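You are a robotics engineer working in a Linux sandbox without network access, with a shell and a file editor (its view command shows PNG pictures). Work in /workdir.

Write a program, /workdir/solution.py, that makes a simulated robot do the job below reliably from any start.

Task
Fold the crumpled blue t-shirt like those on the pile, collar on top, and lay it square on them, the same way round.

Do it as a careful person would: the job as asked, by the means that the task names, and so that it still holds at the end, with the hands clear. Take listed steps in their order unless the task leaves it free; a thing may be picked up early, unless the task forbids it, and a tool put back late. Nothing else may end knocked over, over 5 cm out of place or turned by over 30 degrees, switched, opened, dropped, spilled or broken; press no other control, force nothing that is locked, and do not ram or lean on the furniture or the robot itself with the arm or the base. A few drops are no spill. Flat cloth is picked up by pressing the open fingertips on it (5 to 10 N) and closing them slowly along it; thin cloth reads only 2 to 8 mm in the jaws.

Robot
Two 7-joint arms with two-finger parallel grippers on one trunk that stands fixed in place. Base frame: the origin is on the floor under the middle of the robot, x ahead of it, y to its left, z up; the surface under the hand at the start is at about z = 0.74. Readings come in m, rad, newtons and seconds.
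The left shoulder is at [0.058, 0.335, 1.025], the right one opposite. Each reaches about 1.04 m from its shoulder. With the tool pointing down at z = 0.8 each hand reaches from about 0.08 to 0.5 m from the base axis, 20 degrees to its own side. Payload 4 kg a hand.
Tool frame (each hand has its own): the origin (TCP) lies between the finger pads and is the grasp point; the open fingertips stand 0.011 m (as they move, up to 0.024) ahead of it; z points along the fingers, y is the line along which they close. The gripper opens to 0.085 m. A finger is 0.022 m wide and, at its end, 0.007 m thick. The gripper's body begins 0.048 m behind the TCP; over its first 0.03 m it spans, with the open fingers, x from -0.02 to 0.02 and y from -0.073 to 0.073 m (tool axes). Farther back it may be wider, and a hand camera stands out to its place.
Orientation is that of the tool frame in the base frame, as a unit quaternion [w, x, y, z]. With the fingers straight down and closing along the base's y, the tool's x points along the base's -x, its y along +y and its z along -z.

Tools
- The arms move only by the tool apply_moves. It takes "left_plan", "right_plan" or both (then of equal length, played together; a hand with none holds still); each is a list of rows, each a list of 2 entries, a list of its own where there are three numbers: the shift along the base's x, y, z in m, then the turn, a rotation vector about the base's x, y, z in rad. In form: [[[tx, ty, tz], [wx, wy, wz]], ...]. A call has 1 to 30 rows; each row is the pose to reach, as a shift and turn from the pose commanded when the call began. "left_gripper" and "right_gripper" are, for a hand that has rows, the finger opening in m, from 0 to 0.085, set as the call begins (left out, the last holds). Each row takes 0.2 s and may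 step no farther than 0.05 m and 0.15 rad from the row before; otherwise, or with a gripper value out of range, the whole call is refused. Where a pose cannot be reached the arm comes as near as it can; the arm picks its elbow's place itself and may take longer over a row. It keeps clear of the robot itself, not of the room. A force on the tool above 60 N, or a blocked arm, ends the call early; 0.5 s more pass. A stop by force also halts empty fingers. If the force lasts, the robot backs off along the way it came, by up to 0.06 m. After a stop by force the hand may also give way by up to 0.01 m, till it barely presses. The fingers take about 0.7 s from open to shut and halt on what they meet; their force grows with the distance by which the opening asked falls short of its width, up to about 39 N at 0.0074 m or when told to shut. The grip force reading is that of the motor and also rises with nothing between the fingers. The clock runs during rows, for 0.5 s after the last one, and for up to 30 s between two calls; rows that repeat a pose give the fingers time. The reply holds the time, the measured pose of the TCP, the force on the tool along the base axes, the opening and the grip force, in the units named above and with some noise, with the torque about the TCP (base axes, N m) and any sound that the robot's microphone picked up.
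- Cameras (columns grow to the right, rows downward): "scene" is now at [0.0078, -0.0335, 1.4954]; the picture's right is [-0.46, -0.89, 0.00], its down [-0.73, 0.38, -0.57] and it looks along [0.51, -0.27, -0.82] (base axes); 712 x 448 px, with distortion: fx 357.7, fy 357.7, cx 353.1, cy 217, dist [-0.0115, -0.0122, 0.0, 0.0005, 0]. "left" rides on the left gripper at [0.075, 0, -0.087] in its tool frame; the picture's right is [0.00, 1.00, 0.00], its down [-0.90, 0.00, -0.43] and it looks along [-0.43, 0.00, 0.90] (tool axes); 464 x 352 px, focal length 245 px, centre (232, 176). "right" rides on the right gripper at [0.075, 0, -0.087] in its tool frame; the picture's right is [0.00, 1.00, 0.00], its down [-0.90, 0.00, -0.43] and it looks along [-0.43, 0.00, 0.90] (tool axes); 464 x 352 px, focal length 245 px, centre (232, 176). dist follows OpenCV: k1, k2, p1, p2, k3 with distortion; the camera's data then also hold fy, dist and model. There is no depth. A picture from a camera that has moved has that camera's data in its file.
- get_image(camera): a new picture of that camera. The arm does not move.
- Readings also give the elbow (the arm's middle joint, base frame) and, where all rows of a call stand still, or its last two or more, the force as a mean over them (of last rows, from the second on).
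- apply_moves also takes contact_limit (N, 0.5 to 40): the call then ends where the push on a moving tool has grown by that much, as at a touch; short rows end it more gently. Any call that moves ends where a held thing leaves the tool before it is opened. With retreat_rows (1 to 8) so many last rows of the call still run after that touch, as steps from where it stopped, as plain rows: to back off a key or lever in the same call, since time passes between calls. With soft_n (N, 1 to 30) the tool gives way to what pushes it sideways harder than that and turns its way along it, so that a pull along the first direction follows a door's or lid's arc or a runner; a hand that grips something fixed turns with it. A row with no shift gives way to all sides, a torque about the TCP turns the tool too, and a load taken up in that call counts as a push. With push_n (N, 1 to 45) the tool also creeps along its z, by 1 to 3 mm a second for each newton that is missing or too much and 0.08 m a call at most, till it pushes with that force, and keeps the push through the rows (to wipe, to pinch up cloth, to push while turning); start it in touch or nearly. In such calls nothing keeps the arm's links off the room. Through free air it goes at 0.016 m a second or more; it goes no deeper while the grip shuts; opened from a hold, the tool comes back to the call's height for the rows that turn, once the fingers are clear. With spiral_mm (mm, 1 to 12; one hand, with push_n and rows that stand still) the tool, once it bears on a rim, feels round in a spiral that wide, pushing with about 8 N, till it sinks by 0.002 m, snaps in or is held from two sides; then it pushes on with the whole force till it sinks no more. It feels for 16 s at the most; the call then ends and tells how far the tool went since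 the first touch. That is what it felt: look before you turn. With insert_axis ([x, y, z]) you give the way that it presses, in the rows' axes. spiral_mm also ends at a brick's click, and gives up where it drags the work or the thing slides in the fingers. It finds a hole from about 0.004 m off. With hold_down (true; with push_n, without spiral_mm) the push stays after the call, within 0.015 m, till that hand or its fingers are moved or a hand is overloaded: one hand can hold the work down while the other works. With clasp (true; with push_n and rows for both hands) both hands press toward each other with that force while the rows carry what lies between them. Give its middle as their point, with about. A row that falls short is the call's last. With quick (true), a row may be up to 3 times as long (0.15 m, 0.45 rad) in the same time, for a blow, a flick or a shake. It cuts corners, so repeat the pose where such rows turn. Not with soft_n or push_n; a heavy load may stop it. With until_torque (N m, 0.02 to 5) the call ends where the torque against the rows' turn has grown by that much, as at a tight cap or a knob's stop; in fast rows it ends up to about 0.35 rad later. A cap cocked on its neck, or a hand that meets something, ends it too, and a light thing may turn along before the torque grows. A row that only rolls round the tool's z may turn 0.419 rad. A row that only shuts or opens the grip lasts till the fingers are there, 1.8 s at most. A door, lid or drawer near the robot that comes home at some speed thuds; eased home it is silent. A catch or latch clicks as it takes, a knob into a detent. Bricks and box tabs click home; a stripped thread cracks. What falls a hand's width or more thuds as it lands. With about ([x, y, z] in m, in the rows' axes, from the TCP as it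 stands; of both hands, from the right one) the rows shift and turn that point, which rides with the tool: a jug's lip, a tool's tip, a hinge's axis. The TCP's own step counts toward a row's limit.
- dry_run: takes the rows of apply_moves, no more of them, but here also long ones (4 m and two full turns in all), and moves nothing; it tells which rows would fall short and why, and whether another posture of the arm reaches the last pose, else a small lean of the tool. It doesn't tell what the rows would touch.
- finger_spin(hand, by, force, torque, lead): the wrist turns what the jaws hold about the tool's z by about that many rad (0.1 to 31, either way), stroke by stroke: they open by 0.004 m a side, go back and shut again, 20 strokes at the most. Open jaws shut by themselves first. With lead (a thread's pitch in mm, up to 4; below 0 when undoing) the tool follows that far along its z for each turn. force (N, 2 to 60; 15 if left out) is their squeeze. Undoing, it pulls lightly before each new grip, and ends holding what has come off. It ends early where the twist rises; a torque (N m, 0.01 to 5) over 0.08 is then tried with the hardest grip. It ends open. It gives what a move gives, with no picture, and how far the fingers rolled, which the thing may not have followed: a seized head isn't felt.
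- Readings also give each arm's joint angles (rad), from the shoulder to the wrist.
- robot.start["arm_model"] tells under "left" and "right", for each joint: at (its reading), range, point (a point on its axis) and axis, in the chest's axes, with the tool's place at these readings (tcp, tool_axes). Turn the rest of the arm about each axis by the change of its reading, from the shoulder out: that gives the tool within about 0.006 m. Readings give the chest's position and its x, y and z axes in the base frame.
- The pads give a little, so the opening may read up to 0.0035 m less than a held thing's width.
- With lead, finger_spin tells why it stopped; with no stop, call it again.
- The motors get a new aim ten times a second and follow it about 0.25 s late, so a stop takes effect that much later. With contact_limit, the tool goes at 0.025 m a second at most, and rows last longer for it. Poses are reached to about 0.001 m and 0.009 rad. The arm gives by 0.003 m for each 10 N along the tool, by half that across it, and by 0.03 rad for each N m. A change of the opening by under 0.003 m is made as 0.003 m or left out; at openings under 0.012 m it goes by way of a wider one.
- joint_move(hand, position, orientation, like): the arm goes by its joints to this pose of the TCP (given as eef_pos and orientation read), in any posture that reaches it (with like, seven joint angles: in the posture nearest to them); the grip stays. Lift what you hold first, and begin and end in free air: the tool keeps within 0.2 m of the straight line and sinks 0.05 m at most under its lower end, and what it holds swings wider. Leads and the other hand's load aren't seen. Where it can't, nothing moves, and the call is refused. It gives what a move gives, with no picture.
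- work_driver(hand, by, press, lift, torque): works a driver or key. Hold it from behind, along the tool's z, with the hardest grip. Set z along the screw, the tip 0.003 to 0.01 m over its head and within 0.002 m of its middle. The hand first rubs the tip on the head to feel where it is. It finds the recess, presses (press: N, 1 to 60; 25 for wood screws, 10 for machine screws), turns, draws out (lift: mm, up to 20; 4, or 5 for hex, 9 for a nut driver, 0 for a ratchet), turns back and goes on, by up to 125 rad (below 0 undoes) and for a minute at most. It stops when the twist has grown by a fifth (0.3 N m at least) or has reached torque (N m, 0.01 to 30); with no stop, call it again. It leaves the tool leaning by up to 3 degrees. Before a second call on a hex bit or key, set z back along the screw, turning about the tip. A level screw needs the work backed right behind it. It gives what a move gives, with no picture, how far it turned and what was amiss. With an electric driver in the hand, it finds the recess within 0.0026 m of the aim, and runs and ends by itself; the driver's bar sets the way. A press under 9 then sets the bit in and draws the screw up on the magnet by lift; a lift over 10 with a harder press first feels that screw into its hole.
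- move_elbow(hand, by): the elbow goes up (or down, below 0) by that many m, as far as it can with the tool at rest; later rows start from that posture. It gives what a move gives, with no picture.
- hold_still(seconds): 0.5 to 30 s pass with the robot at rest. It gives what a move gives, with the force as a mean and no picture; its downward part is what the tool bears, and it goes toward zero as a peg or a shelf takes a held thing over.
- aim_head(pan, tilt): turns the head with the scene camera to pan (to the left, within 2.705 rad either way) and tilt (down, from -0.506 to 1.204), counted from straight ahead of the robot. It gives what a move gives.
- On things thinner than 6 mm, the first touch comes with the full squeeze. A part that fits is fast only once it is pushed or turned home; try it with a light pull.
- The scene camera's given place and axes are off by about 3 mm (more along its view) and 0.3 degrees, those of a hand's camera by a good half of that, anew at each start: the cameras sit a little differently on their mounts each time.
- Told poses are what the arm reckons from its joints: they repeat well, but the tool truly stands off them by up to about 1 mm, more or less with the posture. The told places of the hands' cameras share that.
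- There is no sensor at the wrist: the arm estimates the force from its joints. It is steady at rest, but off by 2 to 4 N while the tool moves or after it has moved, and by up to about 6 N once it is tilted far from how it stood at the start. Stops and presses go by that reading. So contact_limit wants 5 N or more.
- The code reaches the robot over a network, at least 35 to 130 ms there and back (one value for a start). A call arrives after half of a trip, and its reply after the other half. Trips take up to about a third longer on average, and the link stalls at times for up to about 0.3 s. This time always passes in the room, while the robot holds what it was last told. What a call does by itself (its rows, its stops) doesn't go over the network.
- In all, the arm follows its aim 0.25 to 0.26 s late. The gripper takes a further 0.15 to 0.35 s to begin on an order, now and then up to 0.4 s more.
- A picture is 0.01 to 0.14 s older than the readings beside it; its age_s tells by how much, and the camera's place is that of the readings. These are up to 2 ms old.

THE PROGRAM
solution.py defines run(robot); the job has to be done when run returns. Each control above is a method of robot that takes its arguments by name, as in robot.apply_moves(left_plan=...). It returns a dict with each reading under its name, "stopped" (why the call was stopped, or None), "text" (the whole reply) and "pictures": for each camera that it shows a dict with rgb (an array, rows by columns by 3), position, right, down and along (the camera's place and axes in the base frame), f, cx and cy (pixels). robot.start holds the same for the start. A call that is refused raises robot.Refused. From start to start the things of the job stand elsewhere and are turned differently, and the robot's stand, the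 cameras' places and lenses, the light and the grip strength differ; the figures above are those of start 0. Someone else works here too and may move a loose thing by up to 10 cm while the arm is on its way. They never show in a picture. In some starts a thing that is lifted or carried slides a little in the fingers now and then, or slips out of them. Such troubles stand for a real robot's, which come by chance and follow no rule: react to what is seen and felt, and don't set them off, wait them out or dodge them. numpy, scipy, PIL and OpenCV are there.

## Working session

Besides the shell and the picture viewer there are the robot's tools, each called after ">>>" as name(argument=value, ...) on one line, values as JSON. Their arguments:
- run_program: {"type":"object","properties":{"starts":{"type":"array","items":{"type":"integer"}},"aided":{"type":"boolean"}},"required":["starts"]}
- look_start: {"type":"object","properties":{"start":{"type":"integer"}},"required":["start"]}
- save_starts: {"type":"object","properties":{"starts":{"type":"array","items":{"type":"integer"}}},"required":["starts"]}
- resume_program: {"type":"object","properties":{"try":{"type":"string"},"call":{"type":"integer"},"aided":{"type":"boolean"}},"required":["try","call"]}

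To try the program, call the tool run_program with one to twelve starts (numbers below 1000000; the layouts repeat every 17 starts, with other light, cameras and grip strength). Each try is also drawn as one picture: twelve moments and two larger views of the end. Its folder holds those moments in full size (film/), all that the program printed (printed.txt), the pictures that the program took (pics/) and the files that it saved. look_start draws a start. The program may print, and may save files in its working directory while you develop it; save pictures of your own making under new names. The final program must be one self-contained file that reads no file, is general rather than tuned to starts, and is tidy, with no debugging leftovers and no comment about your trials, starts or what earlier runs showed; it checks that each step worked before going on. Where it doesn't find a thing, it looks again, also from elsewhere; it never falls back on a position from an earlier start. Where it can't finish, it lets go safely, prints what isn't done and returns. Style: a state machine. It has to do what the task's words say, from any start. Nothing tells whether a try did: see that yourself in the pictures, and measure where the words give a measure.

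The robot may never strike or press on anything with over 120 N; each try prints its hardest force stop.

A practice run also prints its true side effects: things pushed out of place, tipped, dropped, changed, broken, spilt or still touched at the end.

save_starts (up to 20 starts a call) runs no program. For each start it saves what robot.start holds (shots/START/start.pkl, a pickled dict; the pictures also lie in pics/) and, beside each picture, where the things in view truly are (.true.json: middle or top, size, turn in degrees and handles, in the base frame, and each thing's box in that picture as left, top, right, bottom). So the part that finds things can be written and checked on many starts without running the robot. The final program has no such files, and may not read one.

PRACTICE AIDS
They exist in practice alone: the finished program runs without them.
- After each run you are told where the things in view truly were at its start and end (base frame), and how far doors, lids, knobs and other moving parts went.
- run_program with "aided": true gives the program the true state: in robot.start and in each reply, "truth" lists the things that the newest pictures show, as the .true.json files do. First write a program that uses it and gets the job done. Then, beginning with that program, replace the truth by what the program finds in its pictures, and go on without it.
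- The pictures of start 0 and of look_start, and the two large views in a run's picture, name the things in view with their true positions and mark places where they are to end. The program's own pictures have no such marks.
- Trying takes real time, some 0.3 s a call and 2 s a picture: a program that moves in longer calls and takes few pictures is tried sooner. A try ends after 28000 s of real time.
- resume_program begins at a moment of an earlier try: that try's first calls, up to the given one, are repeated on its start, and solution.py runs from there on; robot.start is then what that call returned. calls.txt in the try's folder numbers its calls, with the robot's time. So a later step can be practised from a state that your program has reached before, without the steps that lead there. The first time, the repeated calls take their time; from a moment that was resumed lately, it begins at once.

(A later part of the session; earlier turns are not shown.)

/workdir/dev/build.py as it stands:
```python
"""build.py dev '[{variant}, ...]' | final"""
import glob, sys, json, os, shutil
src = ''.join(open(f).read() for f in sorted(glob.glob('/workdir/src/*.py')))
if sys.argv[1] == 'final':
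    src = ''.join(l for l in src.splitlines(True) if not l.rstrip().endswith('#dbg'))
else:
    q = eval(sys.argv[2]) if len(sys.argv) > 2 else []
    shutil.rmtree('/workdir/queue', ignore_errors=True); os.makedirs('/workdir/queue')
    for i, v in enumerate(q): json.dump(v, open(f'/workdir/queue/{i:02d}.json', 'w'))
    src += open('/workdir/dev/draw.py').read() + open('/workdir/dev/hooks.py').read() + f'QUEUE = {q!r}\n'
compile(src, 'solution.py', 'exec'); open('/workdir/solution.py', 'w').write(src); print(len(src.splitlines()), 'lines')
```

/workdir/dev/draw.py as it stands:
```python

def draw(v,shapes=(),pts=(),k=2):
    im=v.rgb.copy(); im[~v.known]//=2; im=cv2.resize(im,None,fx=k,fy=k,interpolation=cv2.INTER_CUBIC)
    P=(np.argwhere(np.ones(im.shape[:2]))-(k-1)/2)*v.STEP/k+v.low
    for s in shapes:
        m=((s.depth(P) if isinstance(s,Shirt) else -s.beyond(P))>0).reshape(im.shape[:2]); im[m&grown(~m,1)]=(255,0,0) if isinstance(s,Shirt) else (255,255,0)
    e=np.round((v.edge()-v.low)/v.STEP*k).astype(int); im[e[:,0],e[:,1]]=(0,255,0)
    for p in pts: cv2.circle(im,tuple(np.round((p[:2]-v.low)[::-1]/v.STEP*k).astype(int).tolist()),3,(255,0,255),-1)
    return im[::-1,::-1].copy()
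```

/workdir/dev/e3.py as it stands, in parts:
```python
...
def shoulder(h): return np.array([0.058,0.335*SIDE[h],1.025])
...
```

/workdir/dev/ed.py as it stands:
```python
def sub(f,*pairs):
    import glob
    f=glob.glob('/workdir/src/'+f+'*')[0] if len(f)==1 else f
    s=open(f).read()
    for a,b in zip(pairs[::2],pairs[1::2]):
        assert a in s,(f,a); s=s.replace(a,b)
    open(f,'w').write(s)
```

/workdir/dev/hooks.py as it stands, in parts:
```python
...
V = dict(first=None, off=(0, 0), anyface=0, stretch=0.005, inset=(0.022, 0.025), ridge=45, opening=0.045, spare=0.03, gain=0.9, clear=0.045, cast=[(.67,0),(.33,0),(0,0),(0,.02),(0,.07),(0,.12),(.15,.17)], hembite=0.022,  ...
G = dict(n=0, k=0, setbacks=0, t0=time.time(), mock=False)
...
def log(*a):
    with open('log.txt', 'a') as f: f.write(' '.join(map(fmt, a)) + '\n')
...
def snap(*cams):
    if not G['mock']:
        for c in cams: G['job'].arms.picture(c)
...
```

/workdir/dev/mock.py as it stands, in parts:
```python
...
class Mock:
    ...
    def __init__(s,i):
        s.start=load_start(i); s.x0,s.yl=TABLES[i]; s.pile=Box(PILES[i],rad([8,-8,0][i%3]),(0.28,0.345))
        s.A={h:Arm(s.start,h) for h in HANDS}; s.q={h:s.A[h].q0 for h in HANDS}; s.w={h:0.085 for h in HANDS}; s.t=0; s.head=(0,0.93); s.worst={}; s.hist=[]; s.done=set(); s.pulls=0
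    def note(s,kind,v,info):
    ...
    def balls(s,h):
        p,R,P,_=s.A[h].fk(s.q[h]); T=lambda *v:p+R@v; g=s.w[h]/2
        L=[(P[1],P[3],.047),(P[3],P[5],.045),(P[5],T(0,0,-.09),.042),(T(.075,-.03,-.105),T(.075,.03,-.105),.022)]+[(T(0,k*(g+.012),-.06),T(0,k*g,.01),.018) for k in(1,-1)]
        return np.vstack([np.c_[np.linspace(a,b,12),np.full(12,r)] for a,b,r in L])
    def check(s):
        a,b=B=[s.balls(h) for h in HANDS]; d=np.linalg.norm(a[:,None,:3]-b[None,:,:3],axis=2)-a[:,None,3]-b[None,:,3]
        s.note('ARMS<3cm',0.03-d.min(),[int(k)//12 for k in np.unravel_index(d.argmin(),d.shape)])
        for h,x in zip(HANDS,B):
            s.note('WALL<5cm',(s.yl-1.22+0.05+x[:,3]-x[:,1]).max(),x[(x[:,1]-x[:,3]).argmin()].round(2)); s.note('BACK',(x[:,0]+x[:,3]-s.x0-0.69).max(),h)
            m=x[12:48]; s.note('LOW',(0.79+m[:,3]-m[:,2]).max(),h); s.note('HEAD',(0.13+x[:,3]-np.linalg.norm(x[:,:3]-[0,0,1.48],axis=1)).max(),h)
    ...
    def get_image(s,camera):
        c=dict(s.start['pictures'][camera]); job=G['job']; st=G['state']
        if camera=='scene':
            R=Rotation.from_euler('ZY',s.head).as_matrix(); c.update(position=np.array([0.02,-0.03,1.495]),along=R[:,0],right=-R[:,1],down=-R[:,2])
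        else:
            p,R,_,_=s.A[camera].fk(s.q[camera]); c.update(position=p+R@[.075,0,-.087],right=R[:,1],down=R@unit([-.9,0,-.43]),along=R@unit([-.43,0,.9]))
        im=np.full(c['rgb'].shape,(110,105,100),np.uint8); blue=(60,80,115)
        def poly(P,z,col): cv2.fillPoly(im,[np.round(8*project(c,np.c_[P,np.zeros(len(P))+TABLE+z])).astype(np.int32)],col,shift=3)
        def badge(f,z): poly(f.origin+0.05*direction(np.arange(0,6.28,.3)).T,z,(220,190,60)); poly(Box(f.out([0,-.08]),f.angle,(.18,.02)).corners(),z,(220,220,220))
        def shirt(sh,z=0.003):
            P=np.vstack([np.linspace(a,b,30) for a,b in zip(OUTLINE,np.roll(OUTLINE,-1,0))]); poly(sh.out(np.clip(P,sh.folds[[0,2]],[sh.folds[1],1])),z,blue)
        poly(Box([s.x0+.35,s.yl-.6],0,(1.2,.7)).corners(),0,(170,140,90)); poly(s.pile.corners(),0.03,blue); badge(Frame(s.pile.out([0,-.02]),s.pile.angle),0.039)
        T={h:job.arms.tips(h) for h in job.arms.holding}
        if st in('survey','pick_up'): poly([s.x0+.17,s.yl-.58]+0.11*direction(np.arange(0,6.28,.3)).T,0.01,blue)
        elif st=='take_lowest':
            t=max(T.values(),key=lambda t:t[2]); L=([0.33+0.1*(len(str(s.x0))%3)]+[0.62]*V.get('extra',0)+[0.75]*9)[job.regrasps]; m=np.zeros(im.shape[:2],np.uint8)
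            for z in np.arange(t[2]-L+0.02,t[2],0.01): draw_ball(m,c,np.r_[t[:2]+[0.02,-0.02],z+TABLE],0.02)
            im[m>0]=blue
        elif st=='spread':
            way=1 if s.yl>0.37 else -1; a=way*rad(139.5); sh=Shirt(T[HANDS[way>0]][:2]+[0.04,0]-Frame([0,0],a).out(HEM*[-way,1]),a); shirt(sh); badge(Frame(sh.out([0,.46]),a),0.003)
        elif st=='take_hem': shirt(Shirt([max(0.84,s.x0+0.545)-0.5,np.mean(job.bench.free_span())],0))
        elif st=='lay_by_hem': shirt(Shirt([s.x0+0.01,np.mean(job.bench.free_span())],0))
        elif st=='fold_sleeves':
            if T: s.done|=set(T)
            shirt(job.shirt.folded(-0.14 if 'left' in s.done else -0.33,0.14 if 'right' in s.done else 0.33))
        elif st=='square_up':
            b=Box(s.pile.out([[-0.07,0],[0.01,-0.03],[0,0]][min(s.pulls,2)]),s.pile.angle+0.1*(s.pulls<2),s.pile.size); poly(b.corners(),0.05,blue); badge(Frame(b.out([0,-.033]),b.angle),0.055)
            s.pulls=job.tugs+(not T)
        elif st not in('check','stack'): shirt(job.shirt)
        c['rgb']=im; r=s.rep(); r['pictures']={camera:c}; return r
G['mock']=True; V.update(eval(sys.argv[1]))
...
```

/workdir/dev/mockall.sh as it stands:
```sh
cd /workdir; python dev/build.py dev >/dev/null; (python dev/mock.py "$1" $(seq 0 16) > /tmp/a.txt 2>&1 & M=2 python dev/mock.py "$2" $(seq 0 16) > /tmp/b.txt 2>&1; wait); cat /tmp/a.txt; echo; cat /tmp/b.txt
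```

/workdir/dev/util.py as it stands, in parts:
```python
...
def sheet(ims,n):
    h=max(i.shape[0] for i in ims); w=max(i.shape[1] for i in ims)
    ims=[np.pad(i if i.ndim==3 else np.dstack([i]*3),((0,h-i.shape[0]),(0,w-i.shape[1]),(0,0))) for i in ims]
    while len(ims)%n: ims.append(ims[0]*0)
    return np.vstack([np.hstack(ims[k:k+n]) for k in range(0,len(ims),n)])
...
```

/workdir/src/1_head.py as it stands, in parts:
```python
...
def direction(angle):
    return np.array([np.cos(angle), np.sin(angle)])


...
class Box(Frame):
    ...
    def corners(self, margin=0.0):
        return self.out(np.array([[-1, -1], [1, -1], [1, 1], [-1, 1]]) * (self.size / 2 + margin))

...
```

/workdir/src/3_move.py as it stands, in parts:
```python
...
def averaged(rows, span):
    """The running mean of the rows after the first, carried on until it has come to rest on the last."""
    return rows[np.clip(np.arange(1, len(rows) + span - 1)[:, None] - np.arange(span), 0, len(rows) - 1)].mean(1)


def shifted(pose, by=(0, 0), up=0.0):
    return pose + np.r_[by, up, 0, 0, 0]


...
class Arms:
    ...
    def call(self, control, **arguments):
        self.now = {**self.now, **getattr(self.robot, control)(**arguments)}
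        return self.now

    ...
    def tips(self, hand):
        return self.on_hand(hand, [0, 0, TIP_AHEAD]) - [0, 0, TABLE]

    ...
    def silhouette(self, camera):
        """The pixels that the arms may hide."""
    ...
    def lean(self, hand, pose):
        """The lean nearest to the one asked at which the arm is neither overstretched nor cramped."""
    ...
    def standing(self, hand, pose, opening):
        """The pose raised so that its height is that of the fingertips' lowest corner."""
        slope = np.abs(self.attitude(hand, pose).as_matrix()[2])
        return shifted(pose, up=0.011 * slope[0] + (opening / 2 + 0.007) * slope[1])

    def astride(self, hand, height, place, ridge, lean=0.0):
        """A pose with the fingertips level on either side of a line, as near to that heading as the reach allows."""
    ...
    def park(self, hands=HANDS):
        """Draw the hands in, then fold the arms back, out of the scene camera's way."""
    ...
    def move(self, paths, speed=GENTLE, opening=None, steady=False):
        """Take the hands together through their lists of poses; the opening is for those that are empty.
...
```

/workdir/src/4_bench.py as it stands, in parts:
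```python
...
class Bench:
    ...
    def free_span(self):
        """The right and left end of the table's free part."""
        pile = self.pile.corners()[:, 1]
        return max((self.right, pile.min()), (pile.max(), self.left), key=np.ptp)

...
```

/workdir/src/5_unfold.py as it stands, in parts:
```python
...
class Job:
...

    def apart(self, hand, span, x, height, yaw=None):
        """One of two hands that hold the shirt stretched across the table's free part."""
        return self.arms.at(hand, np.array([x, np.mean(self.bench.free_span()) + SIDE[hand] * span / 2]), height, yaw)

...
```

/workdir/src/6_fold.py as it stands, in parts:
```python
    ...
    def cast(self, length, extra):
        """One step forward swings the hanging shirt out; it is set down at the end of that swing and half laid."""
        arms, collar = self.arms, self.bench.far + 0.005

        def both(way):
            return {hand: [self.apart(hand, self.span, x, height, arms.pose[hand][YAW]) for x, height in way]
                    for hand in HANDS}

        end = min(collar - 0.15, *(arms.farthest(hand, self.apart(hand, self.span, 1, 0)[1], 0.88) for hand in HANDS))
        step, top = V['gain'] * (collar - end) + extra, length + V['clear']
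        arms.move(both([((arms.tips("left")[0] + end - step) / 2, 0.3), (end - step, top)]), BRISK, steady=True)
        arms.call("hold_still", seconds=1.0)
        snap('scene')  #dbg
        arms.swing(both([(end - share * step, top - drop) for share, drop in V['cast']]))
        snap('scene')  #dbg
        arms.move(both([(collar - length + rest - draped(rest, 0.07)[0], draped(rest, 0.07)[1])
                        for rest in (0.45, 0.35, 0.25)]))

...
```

```bash
cd /workdir && python - <<'E'
import sys; sys.path.insert(0,'dev')
from ed import sub
sub('6','''        def both(way):
            return {hand: [self.apart(hand, self.span, x, height, arms.pose[hand][YAW]) for x, height in way]
                    for hand in HANDS}
''','''        def both(way, lean=0.0):
            return {hand: [self.apart(hand, self.span, x, height, arms.pose[hand][YAW], lean) for x, height in way]
                    for hand in HANDS}
''','''        arms.move(both([((arms.tips("left")[0] + end - step) / 2, 0.3), (end - step, top)]), BRISK, steady=True)
''','''        lean = max(arms.lean(hand, pose) for hand, (pose,) in both([(end, top)]).items())
        rising, ready = both([((arms.tips("left")[0] + end - step) / 2, 0.3)]), both([(end - step, top)], lean)
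        arms.move({hand: rising[hand] + ready[hand] for hand in HANDS}, BRISK, steady=True)
''',"for share, drop in V['cast']]))","for share, drop in V['cast']], lean))")
sub('5','height, yaw=None):','height, yaw=None, lean=0.0):','''        return self.arms.at(hand, np.array([x, np.mean(self.bench.free_span()) + SIDE[hand] * span / 2]), height, yaw)''',
'''        place = np.array([x, np.mean(self.bench.free_span()) + SIDE[hand] * span / 2])
        return self.arms.at(hand, place, height, yaw, lean=lean)''')
sub('/workdir/dev/mock.py','''        a,b=B=[s.balls(h) for h in HANDS];''','''        if G['state'] in V.get('film',()): s.film.append((G['n']+1,[s.balls(h) for h in HANDS]))
        a,b=B=[s.balls(h) for h in HANDS];''','s.hist=[];','s.hist=[]; s.film=[];','''        c['rgb']=im;''','''        if V.get('pics'): cv2.imwrite(f"m{G['n']+1:03d}.png",np.where(job.arms.silhouette(c)[...,None],im//2+120,im)[...,::-1])
        c['rgb']=im;''')
open('dev/mock.py','a').write('''    if m.film:
        from util import sheet
        ims=[]
        for n,B in [m.film[k] for k in np.linspace(0,len(m.film)-1,24).astype(int)]:
            im=np.full((250,300,3),255,np.uint8); px=lambda p:(int(120-p[1]*190),int(220-p[0]*190))
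            cv2.polylines(im,[np.array([px(c) for c in m.pile.corners()])],True,(0,160,0))
            for k,b in sorted([(k,b) for k in(0,1) for b in B[k]],key=lambda x:x[1][2]):
                g=int(np.clip((b[2]-.74)*280,0,235)); cv2.circle(im,px(b),int(b[3]*190),[(255,g,g),(g,g,255)][k],-1)
            cv2.putText(im,f'{n} z{B[0][-1,2]-.74:.2f}',(3,12),0,.45,0); ims.append(im)
        cv2.imwrite('/tmp/s.png',sheet(ims,6))
''')
E
python dev/build.py dev; python dev/mock.py "dict(pics=1,setbacks=0)" 2; grep MIDLAY /tmp/mock/log.txt;  python dev/mock.py "dict(film=['turn_over','stack'])" 5; grep -A40 "== turn_over" /tmp/mock/log.txt | cut -c1-170
```

```text
1413 lines
lay_by_hem: the shirt does not swing far enough
START 2 time 158 last lay_by_hem
MIDLAY 0.9025 0.8675 <[0.209 0.311] 0.1 [-1.  1. -1.]> 0.5925
MIDLAY 0.9025 0.8675 <[0.209 0.311] 0.1 [-1.  1. -1.]> 0.5925
MIDLAY 0.9025 0.8675 <[0.209 0.311] 0.1 [-1.  1. -1.]> 0.5925
START 5 time 328 last check surveyr pick_ul fold_hl turn_ol turn_ol turn_ol turn_ol stackl checkr
     turn_over ERR 0.01 123 ('left', array([ 0.57, -0.37,  0.77]), array([ 1.23,  1.66,  0.78,  0.03,  0.19,  1.18, -1.46]))
     turn_over LOW 0.009 126 left
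     turn_over ARMS<3cm 0.047 130 [1, 0]
     turn_over HEAD 0.032 131 left
     stack ARMS<3cm 0.017 138 [3, 0]
     stack HEAD 0.009 138 left
===== turn_over call 114.0 wall 5.7465
 #115 pic scene 
INSPECT packet <[ 0.258 -0.275] 0.0 [-0.139  0.138  0.321]> -> <[ 0.247 -0.274] -0.0 [-0.139  0.135  0.326]> out 0.0039 in 0.004 size [0.2738, 0.3603]
 #116 apply_moves l10 real 0 t=219.8 | [ 0.59  -0.355  0.23 ] F[0.0, 0.0, 0.0] w0.06 e-0.05 | [ 0.558 -0.329  0.62 ] F[0.0, 0.0, 0.0] w0.04 e-0.34 
   swivel left 30.6968
 #117 move_elbow  real 0 t=221.3 | [ 0.59  -0.355  0.23 ] F[0.0, 0.0, 0.0] w0.06 e-0.06 | [ 0.558 -0.329  0.62 ] F[0.0, 0.0, 0.0] w0.04 e-0.34 
   swivel left 1.2247 [1.2558, 1.3247, 0.0423, 0.3216, 1.1184, 1.2395, -1.5078]
 #118 apply_moves l2 real 0 t=222.3 | [ 0.588 -0.368  0.079] F[0.0, 0.0, 0.0] w0.06 e-0.06 | [ 0.558 -0.329  0.62 ] F[0.0, 0.0, 0.0] w0.04 e-0.34 
   miss 0.0069
 #119 hold_still  real 0 t=222.8 | [ 0.588 -0.368  0.079] F[0.0, 0.0, 0.0] w0.06 e-0.06 | [ 0.558 -0.329  0.62 ] F[0.0, 0.0, 0.0] w0.04 e-0.34 
 #120 apply_moves r13 real 0 t=226.0 | [ 0.588 -0.368  0.079] F[0.0, 0.0, 0.0] w0.06 e-0.06 | [ 0.591 -0.17   0.07 ] F[0.0, 0.0, 0.0] w0.06 e-0.30 
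 #121 pic scene 
   swivel left 27.9592
 #122 move_elbow  real 0 t=227.5 | [ 0.588 -0.367  0.08 ] F[0.0, 0.0, 0.0] w0.06 e-0.07 | [ 0.591 -0.17   0.07 ] F[0.0, 0.0, 0.0] w0.06 e-0.30 
   swivel left 15.1484 [1.235, 1.5688, 0.6073, 0.0585, 0.3492, 1.2163, -1.3978]
 #123 apply_moves l2,r2 real 0 t=228.5 | [ 0.587 -0.366  0.02 ] F[0.0, 0.0, 0.0] w0.06 e-0.06 | [ 0.591 -0.17   0.01 ] F[0.0, 0.0, 0.0] w0.06 e-0.29 
   miss 0.0089
 #124 hold_still  real 0 t=229.0 | [ 0.587 -0.366  0.02 ] F[0.0, 0.0, 0.0] w0.06 e-0.06 | [ 0.591 -0.17   0.01 ] F[0.0, 0.0, 0.0] w0.06 e-0.29 
 #125 apply_moves l2,r2 real 0 t=230.0 | [ 0.587 -0.366  0.02 ] F[0.0, 0.0, 0.0] w0.06 e-0.06 | [ 0.591 -0.17   0.01 ] F[0.0, 0.0, 0.0] w0.06 e-0.29 
 #126 apply_moves l1,r1 real 0 t=235.8 | [ 0.587 -0.366  0.02 ] F[0.0, 0.0, 0.0] w0.004 e-0.06 | [ 0.591 -0.17   0.01 ] F[0.0, 0.0, 0.0] w0.004 e-0.29 
   swivel left 11.0732
 #127 move_elbow  real 0 t=237.3 | [ 0.588 -0.366  0.02 ] F[0.0, 0.0, 0.0] w0.004 e-0.06 | [ 0.591 -0.17   0.01 ] F[0.0, 0.0, 0.0] w0.004 e-0.29 
   swivel left 30.0285 [1.2394, 1.6537, 0.9199, 0.0469, 0.0529, 1.173, -1.4549]
 #128 apply_moves l3,r3 real 0 t=238.5 | [ 0.584 -0.363  0.128] F[0.0, 0.0, 0.0] w0.004 e-0.08 | [ 0.584 -0.159  0.122] F[0.0, 0.0, 0.0] w0.004 e-0.30 
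   swivel left 57.2251
 #129 move_elbow  real 0 t=240.0 | [ 0.584 -0.363  0.128] F[0.0, 0.0, 0.0] w0.004 e-0.07 | [ 0.584 -0.159  0.122] F[0.0, 0.0, 0.0] w0.004 e-0.30 
   swivel left 7.8378 [1.2685, 1.4788, 0.2327, 0.2142, 0.8588, 1.2063, -1.5095]
 #130 apply_moves l9,r9 real 0 t=242.4 | [ 0.509 -0.287  0.46 ] F[0.0, 0.0, 0.0] w0.004 e0.01 | [ 0.571 -0.094  0.46 ] F[0.0, 0.0, 0.0] w0.004 e-0.28 
 #131 apply_moves l29,r29 real 0 t=248.8 | [ 0.54  -0.088  0.46 ] F[0.0, 0.0, 0.0] w0.004 e0.21 | [ 0.54  -0.292  0.46 ] F[0.0, 0.0, 0.0] w0.004 e-0.31 
===== stack call 131.0 wall 6.635
STACK <[ 0.695 -0.53 ] -0.1 []> <[ 0.343 -0.53 ] -0.1 []> <[ 0.343 -0.715] -0.1 []> <[ 0.495 -0.84 ] -0.1 [0.279 0.345]>
 #132 apply_moves l18,r18 real 0 t=253.0 | [ 0.695 -0.428  0.46 ] F[0.0, 0.0, 0.0] w0.004 e0.10 | [ 0.695 -0.632  0.44 ] F[0.0, 0.0, 0.0] w0.004 e-0.39 
 #133 apply_moves l22,r22 real 0 t=258.0 | [ 0.343 -0.428  0.067] F[0.0, 0.0, 0.0] w0.004 e-0.04 | [ 0.343 -0.632  0.057] F[0.0, 0.0, 0.0] w0.004 e-0.46 
   swivel left 26.9867
 #134 move_elbow  real 0 t=259.5 | [ 0.343 -0.428  0.067] F[0.0, 0.0, 0.0] w0.004 e-0.02 | [ 0.343 -0.632  0.057] F[0.0, 0.0, 0.0] w0.004 e-0.46 
   swivel left 0.5915 [1.2235, 1.0966, 0.0396, 0.8296, -0.0538, 0.7796, 1.958]
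 #135 apply_moves l15,r15 real 0 t=263.1 | [ 0.343 -0.613  0.085] F[0.0, 0.0, 0.0] w0.004 e-0.06 | [ 0.343 -0.817  0.065] F[0.0, 0.0, 0.0] w0.004 e-0.54 
 #136 apply_moves l1,r1 real 0 t=268.9 | [ 0.343 -0.613  0.085] F[0.0, 0.0, 0.0] w0.055 e-0.06 | [ 0.343 -0.817  0.065] F[0.0, 0.0, 0.0] w0.055 e-0.54 
 #137 apply_moves l4,r4 real 0 t=270.3 | [ 0.308 -0.613  0.205] F[0.0, 0.0, 0.0] w0.055 e-0.04 | [ 0.308 -0.817  0.185] F[0.0, 0.0, 0.0] w0.055 e-0.46 
 #138 apply_moves l7 real 0 t=272.3 | [ 0.209 -0.228  0.3  ] F[0.0, 0.0, 0.0] w0.055 e0.21 | [ 0.308 -0.817  0.185] F[0.0, 0.0, 0.0] w0.055 e-0.46 
 #139 joint_move  real 0 t=275.9 | [0.558 0.329 0.62 ] F[0.0, 0.0, 0.0] w0.055 e0.34 | [ 0.308 -0.817  0.185] F[0.0, 0.0, 0.0] w0.055 e-0.46 
```

View /tmp/s.png

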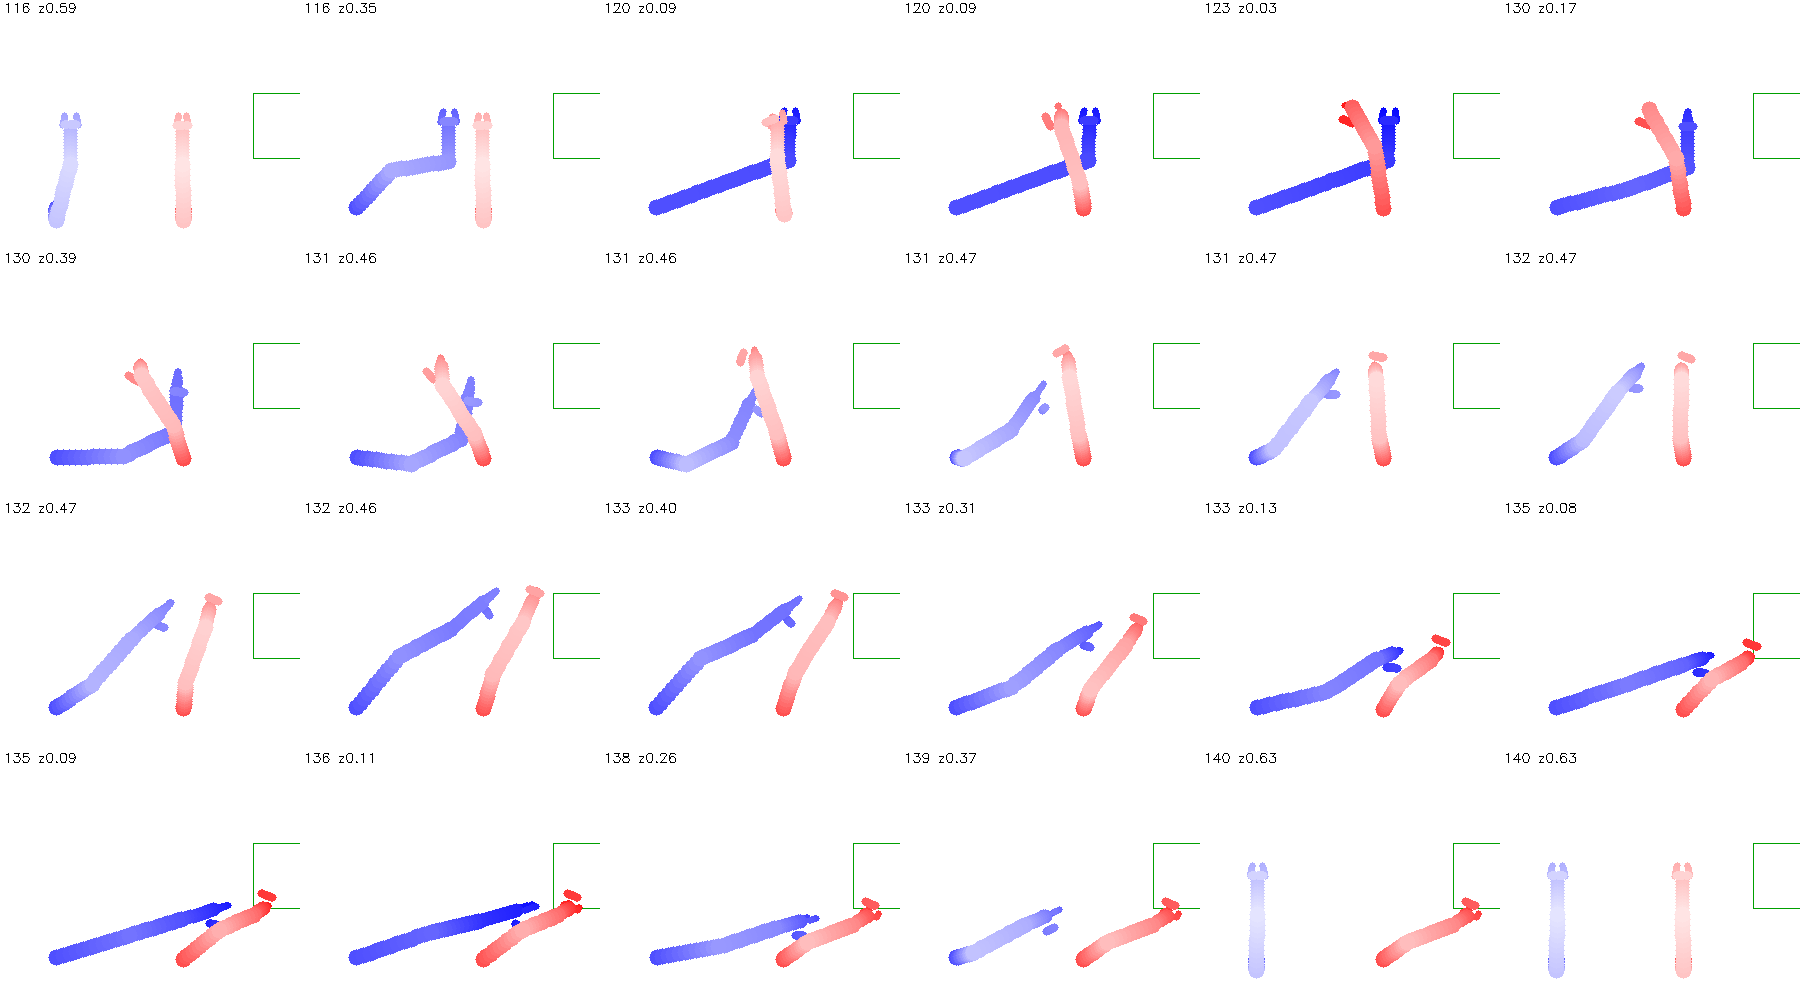

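```bash
cd /workdir && ls shots/5 shots/5/pics; cat shots/5/pics/*scene*.true.json | python -m json.tool --compact | head -c 2500; echo; grep -h "PILE MOVED" runs/*/log.txt | head; ls runs/010_start12 | grep -v -E "^v|^s[0-9]"
```

```text
shots/5:
pics
start.pkl

shots/5/pics:
000_left.json
000_left.png
000_left.true.json
000_right.json
000_right.png
000_right.true.json
000_scene.json
000_scene.png
000_scene.true.json
{"time_s":0.0,"things":[{"name":"blue work t-shirt","centre":[0.458,-0.447,0.782],"corners":[[0.57,-0.52,0.749],[0.492,-0.307,0.808],[0.349,-0.472,0.742],[0.429,-0.608,0.742]],"top_z":0.864,"own_corners":[[0.375,-0.456,0.741],[0.469,-0.485,0.799],[0.359,-0.525,0.741],[0.436,-0.419,0.741]],"lies_open":0.14,"neck":[0.425,-0.526,0.742],"box":[352,234,454,297]},{"name":"folded blue t-shirt","centre":[0.494,-0.84,0.769],"size":[0.286,0.372,0.02],"yaw":-88.0,"tilt":0,"foot_top_z":[0.76,0.779],"box":[433,178,560,239]},{"name":"folded blue t-shirt","centre":[0.5,-0.847,0.749],"size":[0.286,0.372,0.02],"yaw":-91.0,"tilt":0,"foot_top_z":[0.736,0.762],"box":[434,204,560,243]}]}

calls.txt
film
film.png
log.txt
pics
printed.txt
solution.py
```

```bash
cd /workdir && python dev/build.py dev && cat >> solution.py <<'E'
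def experiment(self):
    arms, pile = self.arms, self.bench.pile
    def attempt(name, paths, speed):
        log('TRY', name, *[p[-1] for p in paths.values()], *[np.degrees(arms.lean(h, p[-1])) for h, p in paths.items()])
        try: arms.move(paths, speed, 0.04)
        except (Setback, arms.robot.Refused) as e: log('FAIL', e)
        log('   J', *[arms.now[h + '_joint angles'] for h in paths], arms.now['text'][-300:] if arms.now['stopped'] else '')
    for speed in (BRISK, GENTLE):
        attempt('far', {'right': [shifted(arms.standing('right', arms.astride('right', 0.01, np.array([0.95, -0.16]), rad(168)), 0.05), up=0.08)]}, speed)
        arms.park()
    for h in (0.44, 0.09):
        for r in (0.9, 0.97, 1.0, 1.015, 1.03, 1.045):
            attempt(f'reach {r} {h}', {'left': [arms.at('left', arms.shoulder['left'][:2] + r * direction(rad(-68)), h, yaw=-np.pi * 0.9)]}, GENTLE)
    attempt('up', {'left': [arms.at('left', arms.shoulder['left'][:2] + 0.8 * direction(rad(-68)), 0.3)]}, GENTLE)
    arms.park()
    p = arms.at('right', pile.out([-0.165, 0]), 0.008, yaw=pile.angle)
    arms.move({'right': [shifted(p, up=0.1), p]}, BRISK, 0.01)
    arms.call('apply_moves', right_plan=[[[0, -0.01 * k, 0], [0, 0, 0]] for k in range(1, 4)], contact_limit=15)
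    arms.move({'right': [p, shifted(p, up=0.15)]})
    arms.park()
Job.pick_up = experiment
E
```

```text
1413 lines
```

>>> run_program(starts=[7], aided=true)

```text
start 7: the program ran to its end; ended at 100 s after 47 calls; force stops 0; side effects: none; picture: runs/011_start7/film.png
truly, at the start (base frame, m): blue work t-shirt middle [0.561, -0.313, 0.782], its own corners (two of the hem, then the upper outer ends) [[0.494, -0.362, 0.741], [0.589, -0.34, 0.799], [0.514, -0.43, 0.741], [0.528, -0.299, 0.741]], the middle of its top edge [0.572, -0.398, 0.742], 14% lying open; folded blue t-shirt middle [0.606, -0.66, 0.769], turned -91.0 degrees; folded blue t-shirt middle [0.612, -0.67, 0.749], turned -94.0 degrees
truly, at the end (base frame, m): blue work t-shirt middle [0.561, -0.313, 0.782], its own corners (two of the hem, then the upper outer ends) [[0.494, -0.362, 0.741], [0.589, -0.34, 0.799], [0.514, -0.43, 0.741], [0.528, -0.299, 0.741]], the middle of its top edge [0.572, -0.398, 0.742], 14% lying open
```

```bash
cd /workdir && sed -n '/SURVEY/,$p' runs/011_start7/log.txt | cut -c1-260
```

```text
SURVEY [0.3925, 1.0925, -0.945, 0.255] badge <[ 0.564 -0.66 ] -1.2 []> pile <[ 0.595 -0.664] -1.9 [0.275 0.344]> 0.0343 [0.115, 0.0337, 0.0566]
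===== experiment call 13.0 wall 31.2994
TRY far [0.95, -0.16, 0.0968, 0.1945, 0.1945, 0.0] 39.0
 #14 apply_moves r9 real 2 t=31.7 | [0.559 0.328 0.619] F[1.2, 2.2, 0.0] w0.0851 e0.34 | [ 0.942 -0.16   0.061] F[-1.3, -2.9, -0.5] w0.0396 e-0.26 stopped in row 9 (right hand): the arm was blocked; the commanded pose is now the measured one
FAIL stopped in row 9 (right hand): the arm was blocked; the commanded pose is now the measured one
   J [0.178, 1.25, -0.026, 0.614, 0.021, 0.637, 0.003] w a turn about the tool's z of: [3.316, -3.316]
chest position: [-0.0, -0.0001, 1.0246]
chest axes: [[1.0, 0.0, -0.0001], [0.0, 1.0, 0.0], [0.0001, 0.0, 1.0]]
head pan, tilt: [-0.154, 0.93]
stops so far: 1
stopped in row 9 (right hand): the arm was blocked; the commanded pose is now the measured one
 #15 apply_moves r5 real 4 t=34.5 | [0.558 0.328 0.619] F[0.6, 1.0, 0.3] w0.0851 e0.34 | [ 0.635 -0.221  0.31 ] F[-0.4, -1.0, 2.6] w0.0396 e-0.32 
   miss 0.0109
 #16 hold_still  real 1 t=35.6 | [0.558 0.328 0.619] F[0.1, 1.1, 0.3] w0.0851 e0.34 | [ 0.635 -0.221  0.31 ] F[-1.2, -1.1, 2.4] w0.0396 e-0.32 
 #17 joint_move  real 1 t=37.4 | [0.558 0.328 0.619] F[-0.3, 1.3, 0.2] w0.0851 e0.34 | [ 0.559 -0.328  0.619] F[0.9, -2.9, 3.0] w0.0396 e-0.34 
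TRY far [0.95, -0.16, 0.0968, 0.1945, 0.1945, 0.0] 39.0
 #18 apply_moves r17 real 4 t=42.2 | [0.558 0.328 0.62 ] F[0.3, 1.9, 0.7] w0.0851 e0.34 | [ 0.949 -0.161  0.097] F[0.8, -2.2, 1.3] w0.0396 e-0.27 
   J [0.173, 1.206, -0.035, 0.621, 0.026, 0.635, 0.003] 
 #19 apply_moves r5 real 3 t=45.0 | [0.558 0.328 0.619] F[0.4, 1.2, 0.6] w0.0851 e0.34 | [ 0.632 -0.222  0.3  ] F[-0.5, -1.8, 1.6] w0.0396 e-0.32 
 #20 joint_move  real 3 t=46.9 | [0.558 0.328 0.619] F[0.0, 0.9, 0.4] w0.0851 e0.34 | [ 0.559 -0.329  0.619] F[-1.1, -2.5, 1.6] w0.0396 e-0.34 
TRY reach 0.9 0.44 [0.401, -0.5009, 0.44, -2.8274, -1.1868, 0.0] 86.0
 #21 apply_moves l23 real 5 t=53.5 | [ 0.405 -0.481  0.444] F[0.6, 2.3, 0.9] w0.04 e0.05 | [ 0.559 -0.328  0.618] F[-0.8, -2.9, 1.4] w0.0396 e-0.34 
   swivel left 25.9898
 #22 move_elbow  real 4 t=55.4 | [ 0.405 -0.481  0.444] F[-1.6, 1.8, -0.5] w0.04 e0.07 | [ 0.559 -0.328  0.618] F[-0.8, -3.0, 1.3] w0.0396 e-0.34 
   swivel left 13.7636 [1.377, 0.682, 0.379, 1.269, 0.56, -0.216, 0.827]
 #23 apply_moves l1 real 1 t=56.4 | [ 0.401 -0.501  0.439] F[-0.2, 1.9, 2.0] w0.04 e0.04 | [ 0.559 -0.328  0.618] F[-1.3, -3.0, 1.1] w0.0396 e-0.34 
   J [1.435, 0.764, 0.49, 1.286, 0.337, -0.408, 1.004] 
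TRY reach 0.97 0.44 [0.4272, -0.5658, 0.44, -2.8274, -1.1868, 0.0] 91.5
 #24 apply_moves l2 real 1 t=57.5 | [ 0.428 -0.566  0.44 ] F[-0.9, 2.9, 0.1] w0.04 e-0.01 | [ 0.559 -0.328  0.618] F[1.8, -2.3, 2.6] w0.0396 e-0.34 
   J [1.374, 0.965, 0.499, 0.97, 0.269, -0.382, 0.983] 
TRY reach 1.0 0.44 [0.4385, -0.5936, 0.44, -2.8274, -1.1868, 0.0] 95.0
 #25 apply_moves l1 real 1 t=58.5 | [ 0.438 -0.593  0.44 ] F[-0.5, 2.2, 1.8] w0.04 e-0.03 | [ 0.559 -0.328  0.618] F[-2.1, -2.2, 2.3] w0.0396 e-0.34 
   J [1.365, 1.077, 0.56, 0.812, 0.145, -0.377, 1.012] 
TRY reach 1.015 0.44 [0.4441, -0.6075, 0.44, -2.8274, -1.1868, 0.0] 97.5
 #26 apply_moves l1 real 1 t=59.4 | [ 0.445 -0.608  0.44 ] F[-1.4, 3.2, 1.2] w0.04 e-0.04 | [ 0.559 -0.328  0.619] F[-0.9, -4.6, 2.5] w0.0396 e-0.34 
   J [1.34, 1.15, 0.585, 0.695, 0.082, -0.377, 1.028] 
TRY reach 1.03 0.44 [0.4497, -0.6214, 0.44, -2.8274, -1.1868, 0.0] 100.5
 #27 apply_moves l1 real 2 t=60.2 | [ 0.45  -0.622  0.44 ] F[-2.9, 3.5, 1.1] w0.04 e-0.05 | [ 0.559 -0.328  0.618] F[0.4, -4.9, 1.6] w0.0396 e-0.34 
   J [1.325, 1.232, 0.639, 0.56, -0.056, -0.358, 1.086] 
TRY reach 1.045 0.44 [0.4553, -0.6353, 0.44, -2.8274, -1.1868, 0.0] 84.5
   swivel left 32.7402
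 #28 move_elbow  real 1 t=61.3 | [ 0.45  -0.622  0.44 ] F[-0.2, 3.7, 2.8] w0.04 e-0.05 | [ 0.559 -0.328  0.618] F[0.3, -5.2, 1.5] w0.0396 e-0.34 
   swivel left 25.7494 [1.299, 1.22, 0.513, 0.559, -0.045, -0.36, 1.196]
 #29 apply_moves l3 real 2 t=63.3 | [ 0.454 -0.631  0.44 ] F[-1.2, 1.6, 0.2] w0.04 e-0.03 | [ 0.559 -0.328  0.618] F[-0.2, -4.4, 1.5] w0.0396 e-0.34 
 #30 apply_moves l1 real 1 t=64.4 | [ 0.455 -0.633  0.441] F[-0.6, 1.8, 1.4] w0.04 e-0.04 | [ 0.559 -0.328  0.618] F[-0.2, -4.3, 1.4] w0.0396 e-0.34 
   J [1.168, 1.304, -0.461, 0.052, 0.454, 0.309, 1.639] 
TRY reach 0.9 0.09 [0.401, -0.5009, 0.09, -2.8274, -1.1868, 0.0] 38.0
 #31 apply_moves l13 real 4 t=68.7 | [ 0.401 -0.503  0.09 ] F[-1.1, 0.3, 2.7] w0.04 e-0.02 | [ 0.559 -0.328  0.618] F[0.2, -4.2, 1.6] w0.0396 e-0.34 
   J [1.094, 1.232, -0.335, 0.614, 0.428, 0.67, 1.48] 
TRY reach 0.97 0.09 [0.4272, -0.5658, 0.09, -2.8274, -1.1868, 0.0] 72.0
 #32 apply_moves l5 real 2 t=70.6 | [ 0.427 -0.565  0.089] F[0.2, 1.7, 1.5] w0.04 e-0.06 | [ 0.559 -0.328  0.618] F[0.5, -3.7, 1.1] w0.0396 e-0.34 
   J [1.316, 1.333, 0.356, 0.941, 0.176, -0.38, 1.131] 
TRY reach 1.0 0.09 [0.4385, -0.5936, 0.09, -2.8274, -1.1868, 0.0] 76.5
 #33 apply_moves l1 real 2 t=71.6 | [ 0.438 -0.594  0.091] F[-1.1, 2.0, 0.6] w0.04 e-0.07 | [ 0.559 -0.328  0.619] F[0.1, -3.1, 2.8] w0.0396 e-0.34 
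   J [1.309, 1.44, 0.41, 0.754, 0.087, -0.37, 1.15] 
TRY reach 1.015 0.09 [0.4441, -0.6075, 0.09, -2.8274, -1.1868, 0.0] 79.5
 #34 apply_moves l1 real 1 t=72.4 | [ 0.445 -0.607  0.089] F[-1.8, 3.6, 1.5] w0.04 e-0.07 | [ 0.559 -0.328  0.618] F[0.6, -3.4, 1.9] w0.0396 e-0.34 
   J [1.295, 1.51, 0.442, 0.637, 0.023, -0.365, 1.171] 
TRY reach 1.03 0.09 [0.4497, -0.6214, 0.09, -2.8274, -1.1868, 0.0] 83.0
 #35 apply_moves l1 real 1 t=73.3 | [ 0.45  -0.622  0.089] F[-1.1, 3.1, 1.2] w0.04 e-0.07 | [ 0.559 -0.328  0.618] F[0.2, -3.3, 2.3] w0.0396 e-0.34 
   J [1.276, 1.606, 0.49, 0.471, -0.106, -0.358, 1.236] 
TRY reach 1.045 0.09 [0.4553, -0.6353, 0.09, -2.8274, -1.1868, 0.0] 65.5
   swivel left 26.2245
 #36 move_elbow  real 1 t=74.6 | [ 0.45  -0.622  0.09 ] F[-2.1, 3.5, 1.6] w0.04 e-0.07 | [ 0.559 -0.328  0.618] F[0.6, -2.8, 1.7] w0.0396 e-0.34 
   swivel left 16.9749 [1.244, 1.597, 0.335, 0.466, -0.068, -0.363, 1.358]
 #37 apply_moves l3 real 2 t=76.4 | [ 0.451 -0.625  0.089] F[-0.9, 2.0, 1.7] w0.04 e-0.05 | [ 0.559 -0.328  0.618] F[-0.4, -2.8, 1.4] w0.0396 e-0.34 
   swivel left 16.731
 #38 move_elbow  real 2 t=77.3 | [ 0.451 -0.625  0.09 ] F[-0.8, 1.7, 1.1] w0.04 e-0.05 | [ 0.559 -0.328  0.618] F[-0.5, -2.7, 1.4] w0.0396 e-0.34 
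   swivel left 16.731 [1.152, 1.559, -0.216, 0.279, 0.433, 0.117, 1.428]
 #39 apply_moves l1 real 2 t=78.9 | [ 0.454 -0.629  0.09 ] F[-1.0, 2.5, 0.4] w0.04 e-0.05 | [ 0.559 -0.328  0.618] F[0.8, -3.2, 3.5] w0.0396 e-0.34 
   miss 0.0062
 #40 hold_still  real 1 t=80.0 | [ 0.454 -0.629  0.09 ] F[-0.7, 2.5, 0.8] w0.04 e-0.05 | [ 0.559 -0.328  0.618] F[1.0, -3.4, 3.4] w0.0396 e-0.34 
   J [1.164, 1.634, -0.37, 0.091, 0.408, 0.25, 1.607] 
TRY up [0.3635, -0.4082, 0.3, -1.1868, -1.1868, 0.0] 37.5
 #41 apply_moves l16 real 4 t=84.2 | [ 0.363 -0.409  0.299] F[-0.2, 0.6, -1.2] w0.04 e0.06 | [ 0.559 -0.328  0.618] F[0.4, -2.7, 2.1] w0.0396 e-0.34 
   J [1.283, 0.742, 0.25, 0.948, -0.258, 0.819, 0.141] 
 #42 apply_moves l3 real 3 t=86.6 | [ 0.28  -0.205  0.301] F[-0.3, 1.2, -0.3] w0.04 e0.22 | [ 0.559 -0.328  0.618] F[1.3, -2.9, 0.2] w0.0396 e-0.34 
 #43 joint_move  real 4 t=90.5 | [0.558 0.328 0.619] F[0.6, 1.8, -0.6] w0.04 e0.34 | [ 0.559 -0.328  0.618] F[0.3, -1.9, -0.1] w0.0396 e-0.34 
 #44 apply_moves r8 real 4 t=92.7 | [0.558 0.328 0.619] F[0.0, 1.7, 0.3] w0.04 e0.34 | [ 0.601 -0.499  0.01 ] F[-2.4, 0.0, 2.2] w0.0092 e-0.41 
 #45 apply_moves r3 real 3 t=94.5 | [0.558 0.328 0.619] F[0.6, 1.5, 0.7] w0.04 e0.34 | [ 0.6   -0.528  0.009] F[-1.5, 2.7, 4.3] w0.0092 e-0.43 
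 #46 apply_moves r5 real 2 t=96.1 | [0.559 0.328 0.619] F[0.8, 0.8, 0.9] w0.04 e0.34 | [ 0.599 -0.499  0.157] F[-1.9, -0.8, 0.7] w0.0092 e-0.40 
 #47 joint_move  real 4 t=99.8 | [0.559 0.328 0.619] F[1.2, 1.6, -0.3] w0.04 e0.34 | [ 0.559 -0.329  0.619] F[-0.3, -3.3, 1.1] w0.0092 e-0.34 
END wall 109.8165
```

```bash
cd /workdir && python - <<'E'
import sys; sys.path.insert(0,'dev')
from ed import sub
sub('3','''        rows = np.linspace(0, progress[-1], count + 1)
''','''        rows = np.linspace(0, progress[-1], count + 1)
        quick = rows[1] > 0.2 * GENTLE
        if quick and not steady:
            rows = np.r_[0, averaged(rows, 3)].clip(0, progress[-1])
''','rows[1] > 0.2 * GENTLE, opening, steady)','quick, opening, steady)','REACH = 0.99 ','REACH = 1.02 ',
'''so that it starts none.
''','''so that it starts none;
        other fast moves ease in and out.
''')
E
python dev/build.py dev && cat >> solution.py <<'E'
def experiment(self):
    arms, pile = self.arms, self.bench.pile
    def truth(): log('TRUTH', str([(x['centre'], x.get('yaw')) for x in arms.call('get_image', camera='scene')['truth']]))
    for x in (0.95, 1.0):
        arms.move({'right': [shifted(arms.standing('right', arms.astride('right', 0.01, np.array([x, -0.16]), rad(168)), 0.05), up=0.08)]}, BRISK)
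        arms.park()
    truth()
    p = arms.at('right', pile.out([-0.165, 0]), 0.008, yaw=pile.angle)
    arms.move({'right': [shifted(p, up=0.1), p]}, BRISK, 0.01)
    arms.call('apply_moves', right_plan=[[[0, -0.01 * k, 0], [0, 0, 0]] for k in range(1, 7)], contact_limit=15)
    snap('right'); truth()
    arms.move({'right': [p, shifted(p, up=0.15)]})
    arms.park(); truth()
Job.pick_up = experiment
E
```

```text
1417 lines
```

>>> run_program(starts=[7], aided=true)

```text
start 7: the program ran to its end; ended at 58 s after 27 calls; force stops 0; side effects: none; picture: runs/012_start7/film.png
truly, at the start (base frame, m): blue work t-shirt middle [0.561, -0.313, 0.782], its own corners (two of the hem, then the upper outer ends) [[0.494, -0.362, 0.741], [0.589, -0.34, 0.799], [0.514, -0.43, 0.741], [0.528, -0.299, 0.741]], the middle of its top edge [0.572, -0.398, 0.742], 14% lying open; folded blue t-shirt middle [0.606, -0.66, 0.769], turned -91.0 degrees; folded blue t-shirt middle [0.612, -0.67, 0.749], turned -94.0 degrees
truly, at the end (base frame, m): blue work t-shirt middle [0.561, -0.313, 0.782], its own corners (two of the hem, then the upper outer ends) [[0.494, -0.362, 0.741], [0.589, -0.34, 0.799], [0.514, -0.43, 0.741], [0.528, -0.299, 0.741]], the middle of its top edge [0.572, -0.398, 0.742], 14% lying open
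```

```bash
cd /workdir && sed -n '/SURVEY/,$p' runs/012_start7/log.txt | cut -c1-300
```

```text
SURVEY [0.3925, 1.0925, -0.945, 0.255] badge <[ 0.563 -0.66 ] -1.3 []> pile <[ 0.594 -0.664] -1.9 [0.274 0.344]> 0.0353 [0.0945, 0.0199, 0.0536]
===== experiment call 13.0 wall 30.8698
 #14 apply_moves r11 real 2 t=31.4 | [0.558 0.328 0.62 ] F[1.0, 2.5, -0.2] w0.0851 e0.34 | [ 0.949 -0.159  0.096] F[-0.4, -2.9, 1.6] w0.0851 e-0.27 
 #15 apply_moves r7 real 2 t=33.8 | [0.558 0.328 0.619] F[-0.3, 2.3, -0.3] w0.0851 e0.34 | [ 0.632 -0.223  0.3  ] F[-0.5, -1.8, 1.7] w0.0851 e-0.32 
 #16 joint_move  real 2 t=36.4 | [0.558 0.328 0.62 ] F[-0.1, 1.6, 0.3] w0.0851 e0.34 | [ 0.559 -0.329  0.619] F[0.6, -2.4, 0.1] w0.0851 e-0.34 
 #17 apply_moves r11 real 3 t=40.0 | [0.558 0.328 0.619] F[0.2, 0.2, -0.5] w0.0851 e0.34 | [ 0.999 -0.161  0.102] F[0.2, -3.5, 0.4] w0.0851 e-0.27 
 #18 apply_moves r8 real 2 t=43.2 | [0.558 0.328 0.619] F[0.1, 1.9, 1.9] w0.0851 e0.34 | [ 0.633 -0.228  0.299] F[1.2, -1.6, 4.0] w0.0851 e-0.32 
 #19 joint_move  real 3 t=45.8 | [0.558 0.328 0.62 ] F[1.1, 0.9, 1.4] w0.0851 e0.34 | [ 0.558 -0.328  0.618] F[0.7, -1.5, 3.2] w0.0851 e-0.33 
 #20 pic scene {'centre': [0.561, -0.313, 0.782], 'top_z': 0.864, 'own_corners': [[0.494, -0.362, 0.741], [0.589, -0.34, 0.799], [0.514, -0.43, 0.741], [0.528, -0.299, 0.741]], 'neck': [0.572, -0.398, 0.742]}
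TRUTH [([0.561, -0.313, 0.782], None)]
 #21 apply_moves r10 real 2 t=49.3 | [0.558 0.328 0.619] F[0.7, 1.6, -0.3] w0.0851 e0.34 | [ 0.6  -0.5   0.01] F[-1.4, -1.9, 1.1] w0.0103 e-0.42 
 #22 apply_moves r6 real 6 t=52.2 | [0.558 0.329 0.619] F[0.5, 1.4, -0.5] w0.0851 e0.34 | [ 0.601 -0.558  0.012] F[-1.2, 4.4, 6.4] w0.0112 e-0.45 
 #23 pic right 
 #24 pic scene {'centre': [0.561, -0.313, 0.782], 'top_z': 0.864, 'own_corners': [[0.494, -0.362, 0.741], [0.589, -0.34, 0.799], [0.514, -0.43, 0.741], [0.528, -0.299, 0.741]], 'neck': [0.572, -0.398, 0.742]}
TRUTH [([0.561, -0.313, 0.782], None), ([0.613, -0.707, 0.749], -93.0), ([0.608, -0.713, 0.769], -91.0)]
 #25 apply_moves r6 real 2 t=55.0 | [0.558 0.328 0.619] F[1.0, 1.1, 0.6] w0.0851 e0.34 | [ 0.599 -0.5    0.155] F[-2.2, -1.4, 1.3] w0.0103 e-0.41 
 #26 joint_move  real 2 t=57.9 | [0.558 0.328 0.619] F[1.5, 0.8, -0.1] w0.0851 e0.34 | [ 0.558 -0.329  0.619] F[0.5, -3.1, 1.7] w0.0103 e-0.34 
 #27 pic scene {'centre': [0.561, -0.313, 0.782], 'top_z': 0.864, 'own_corners': [[0.494, -0.362, 0.741], [0.589, -0.34, 0.799], [0.514, -0.43, 0.741], [0.528, -0.299, 0.741]], 'neck': [0.572, -0.398, 0.742]}
TRUTH [([0.561, -0.313, 0.782], None)]
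END wall 63.0288
```

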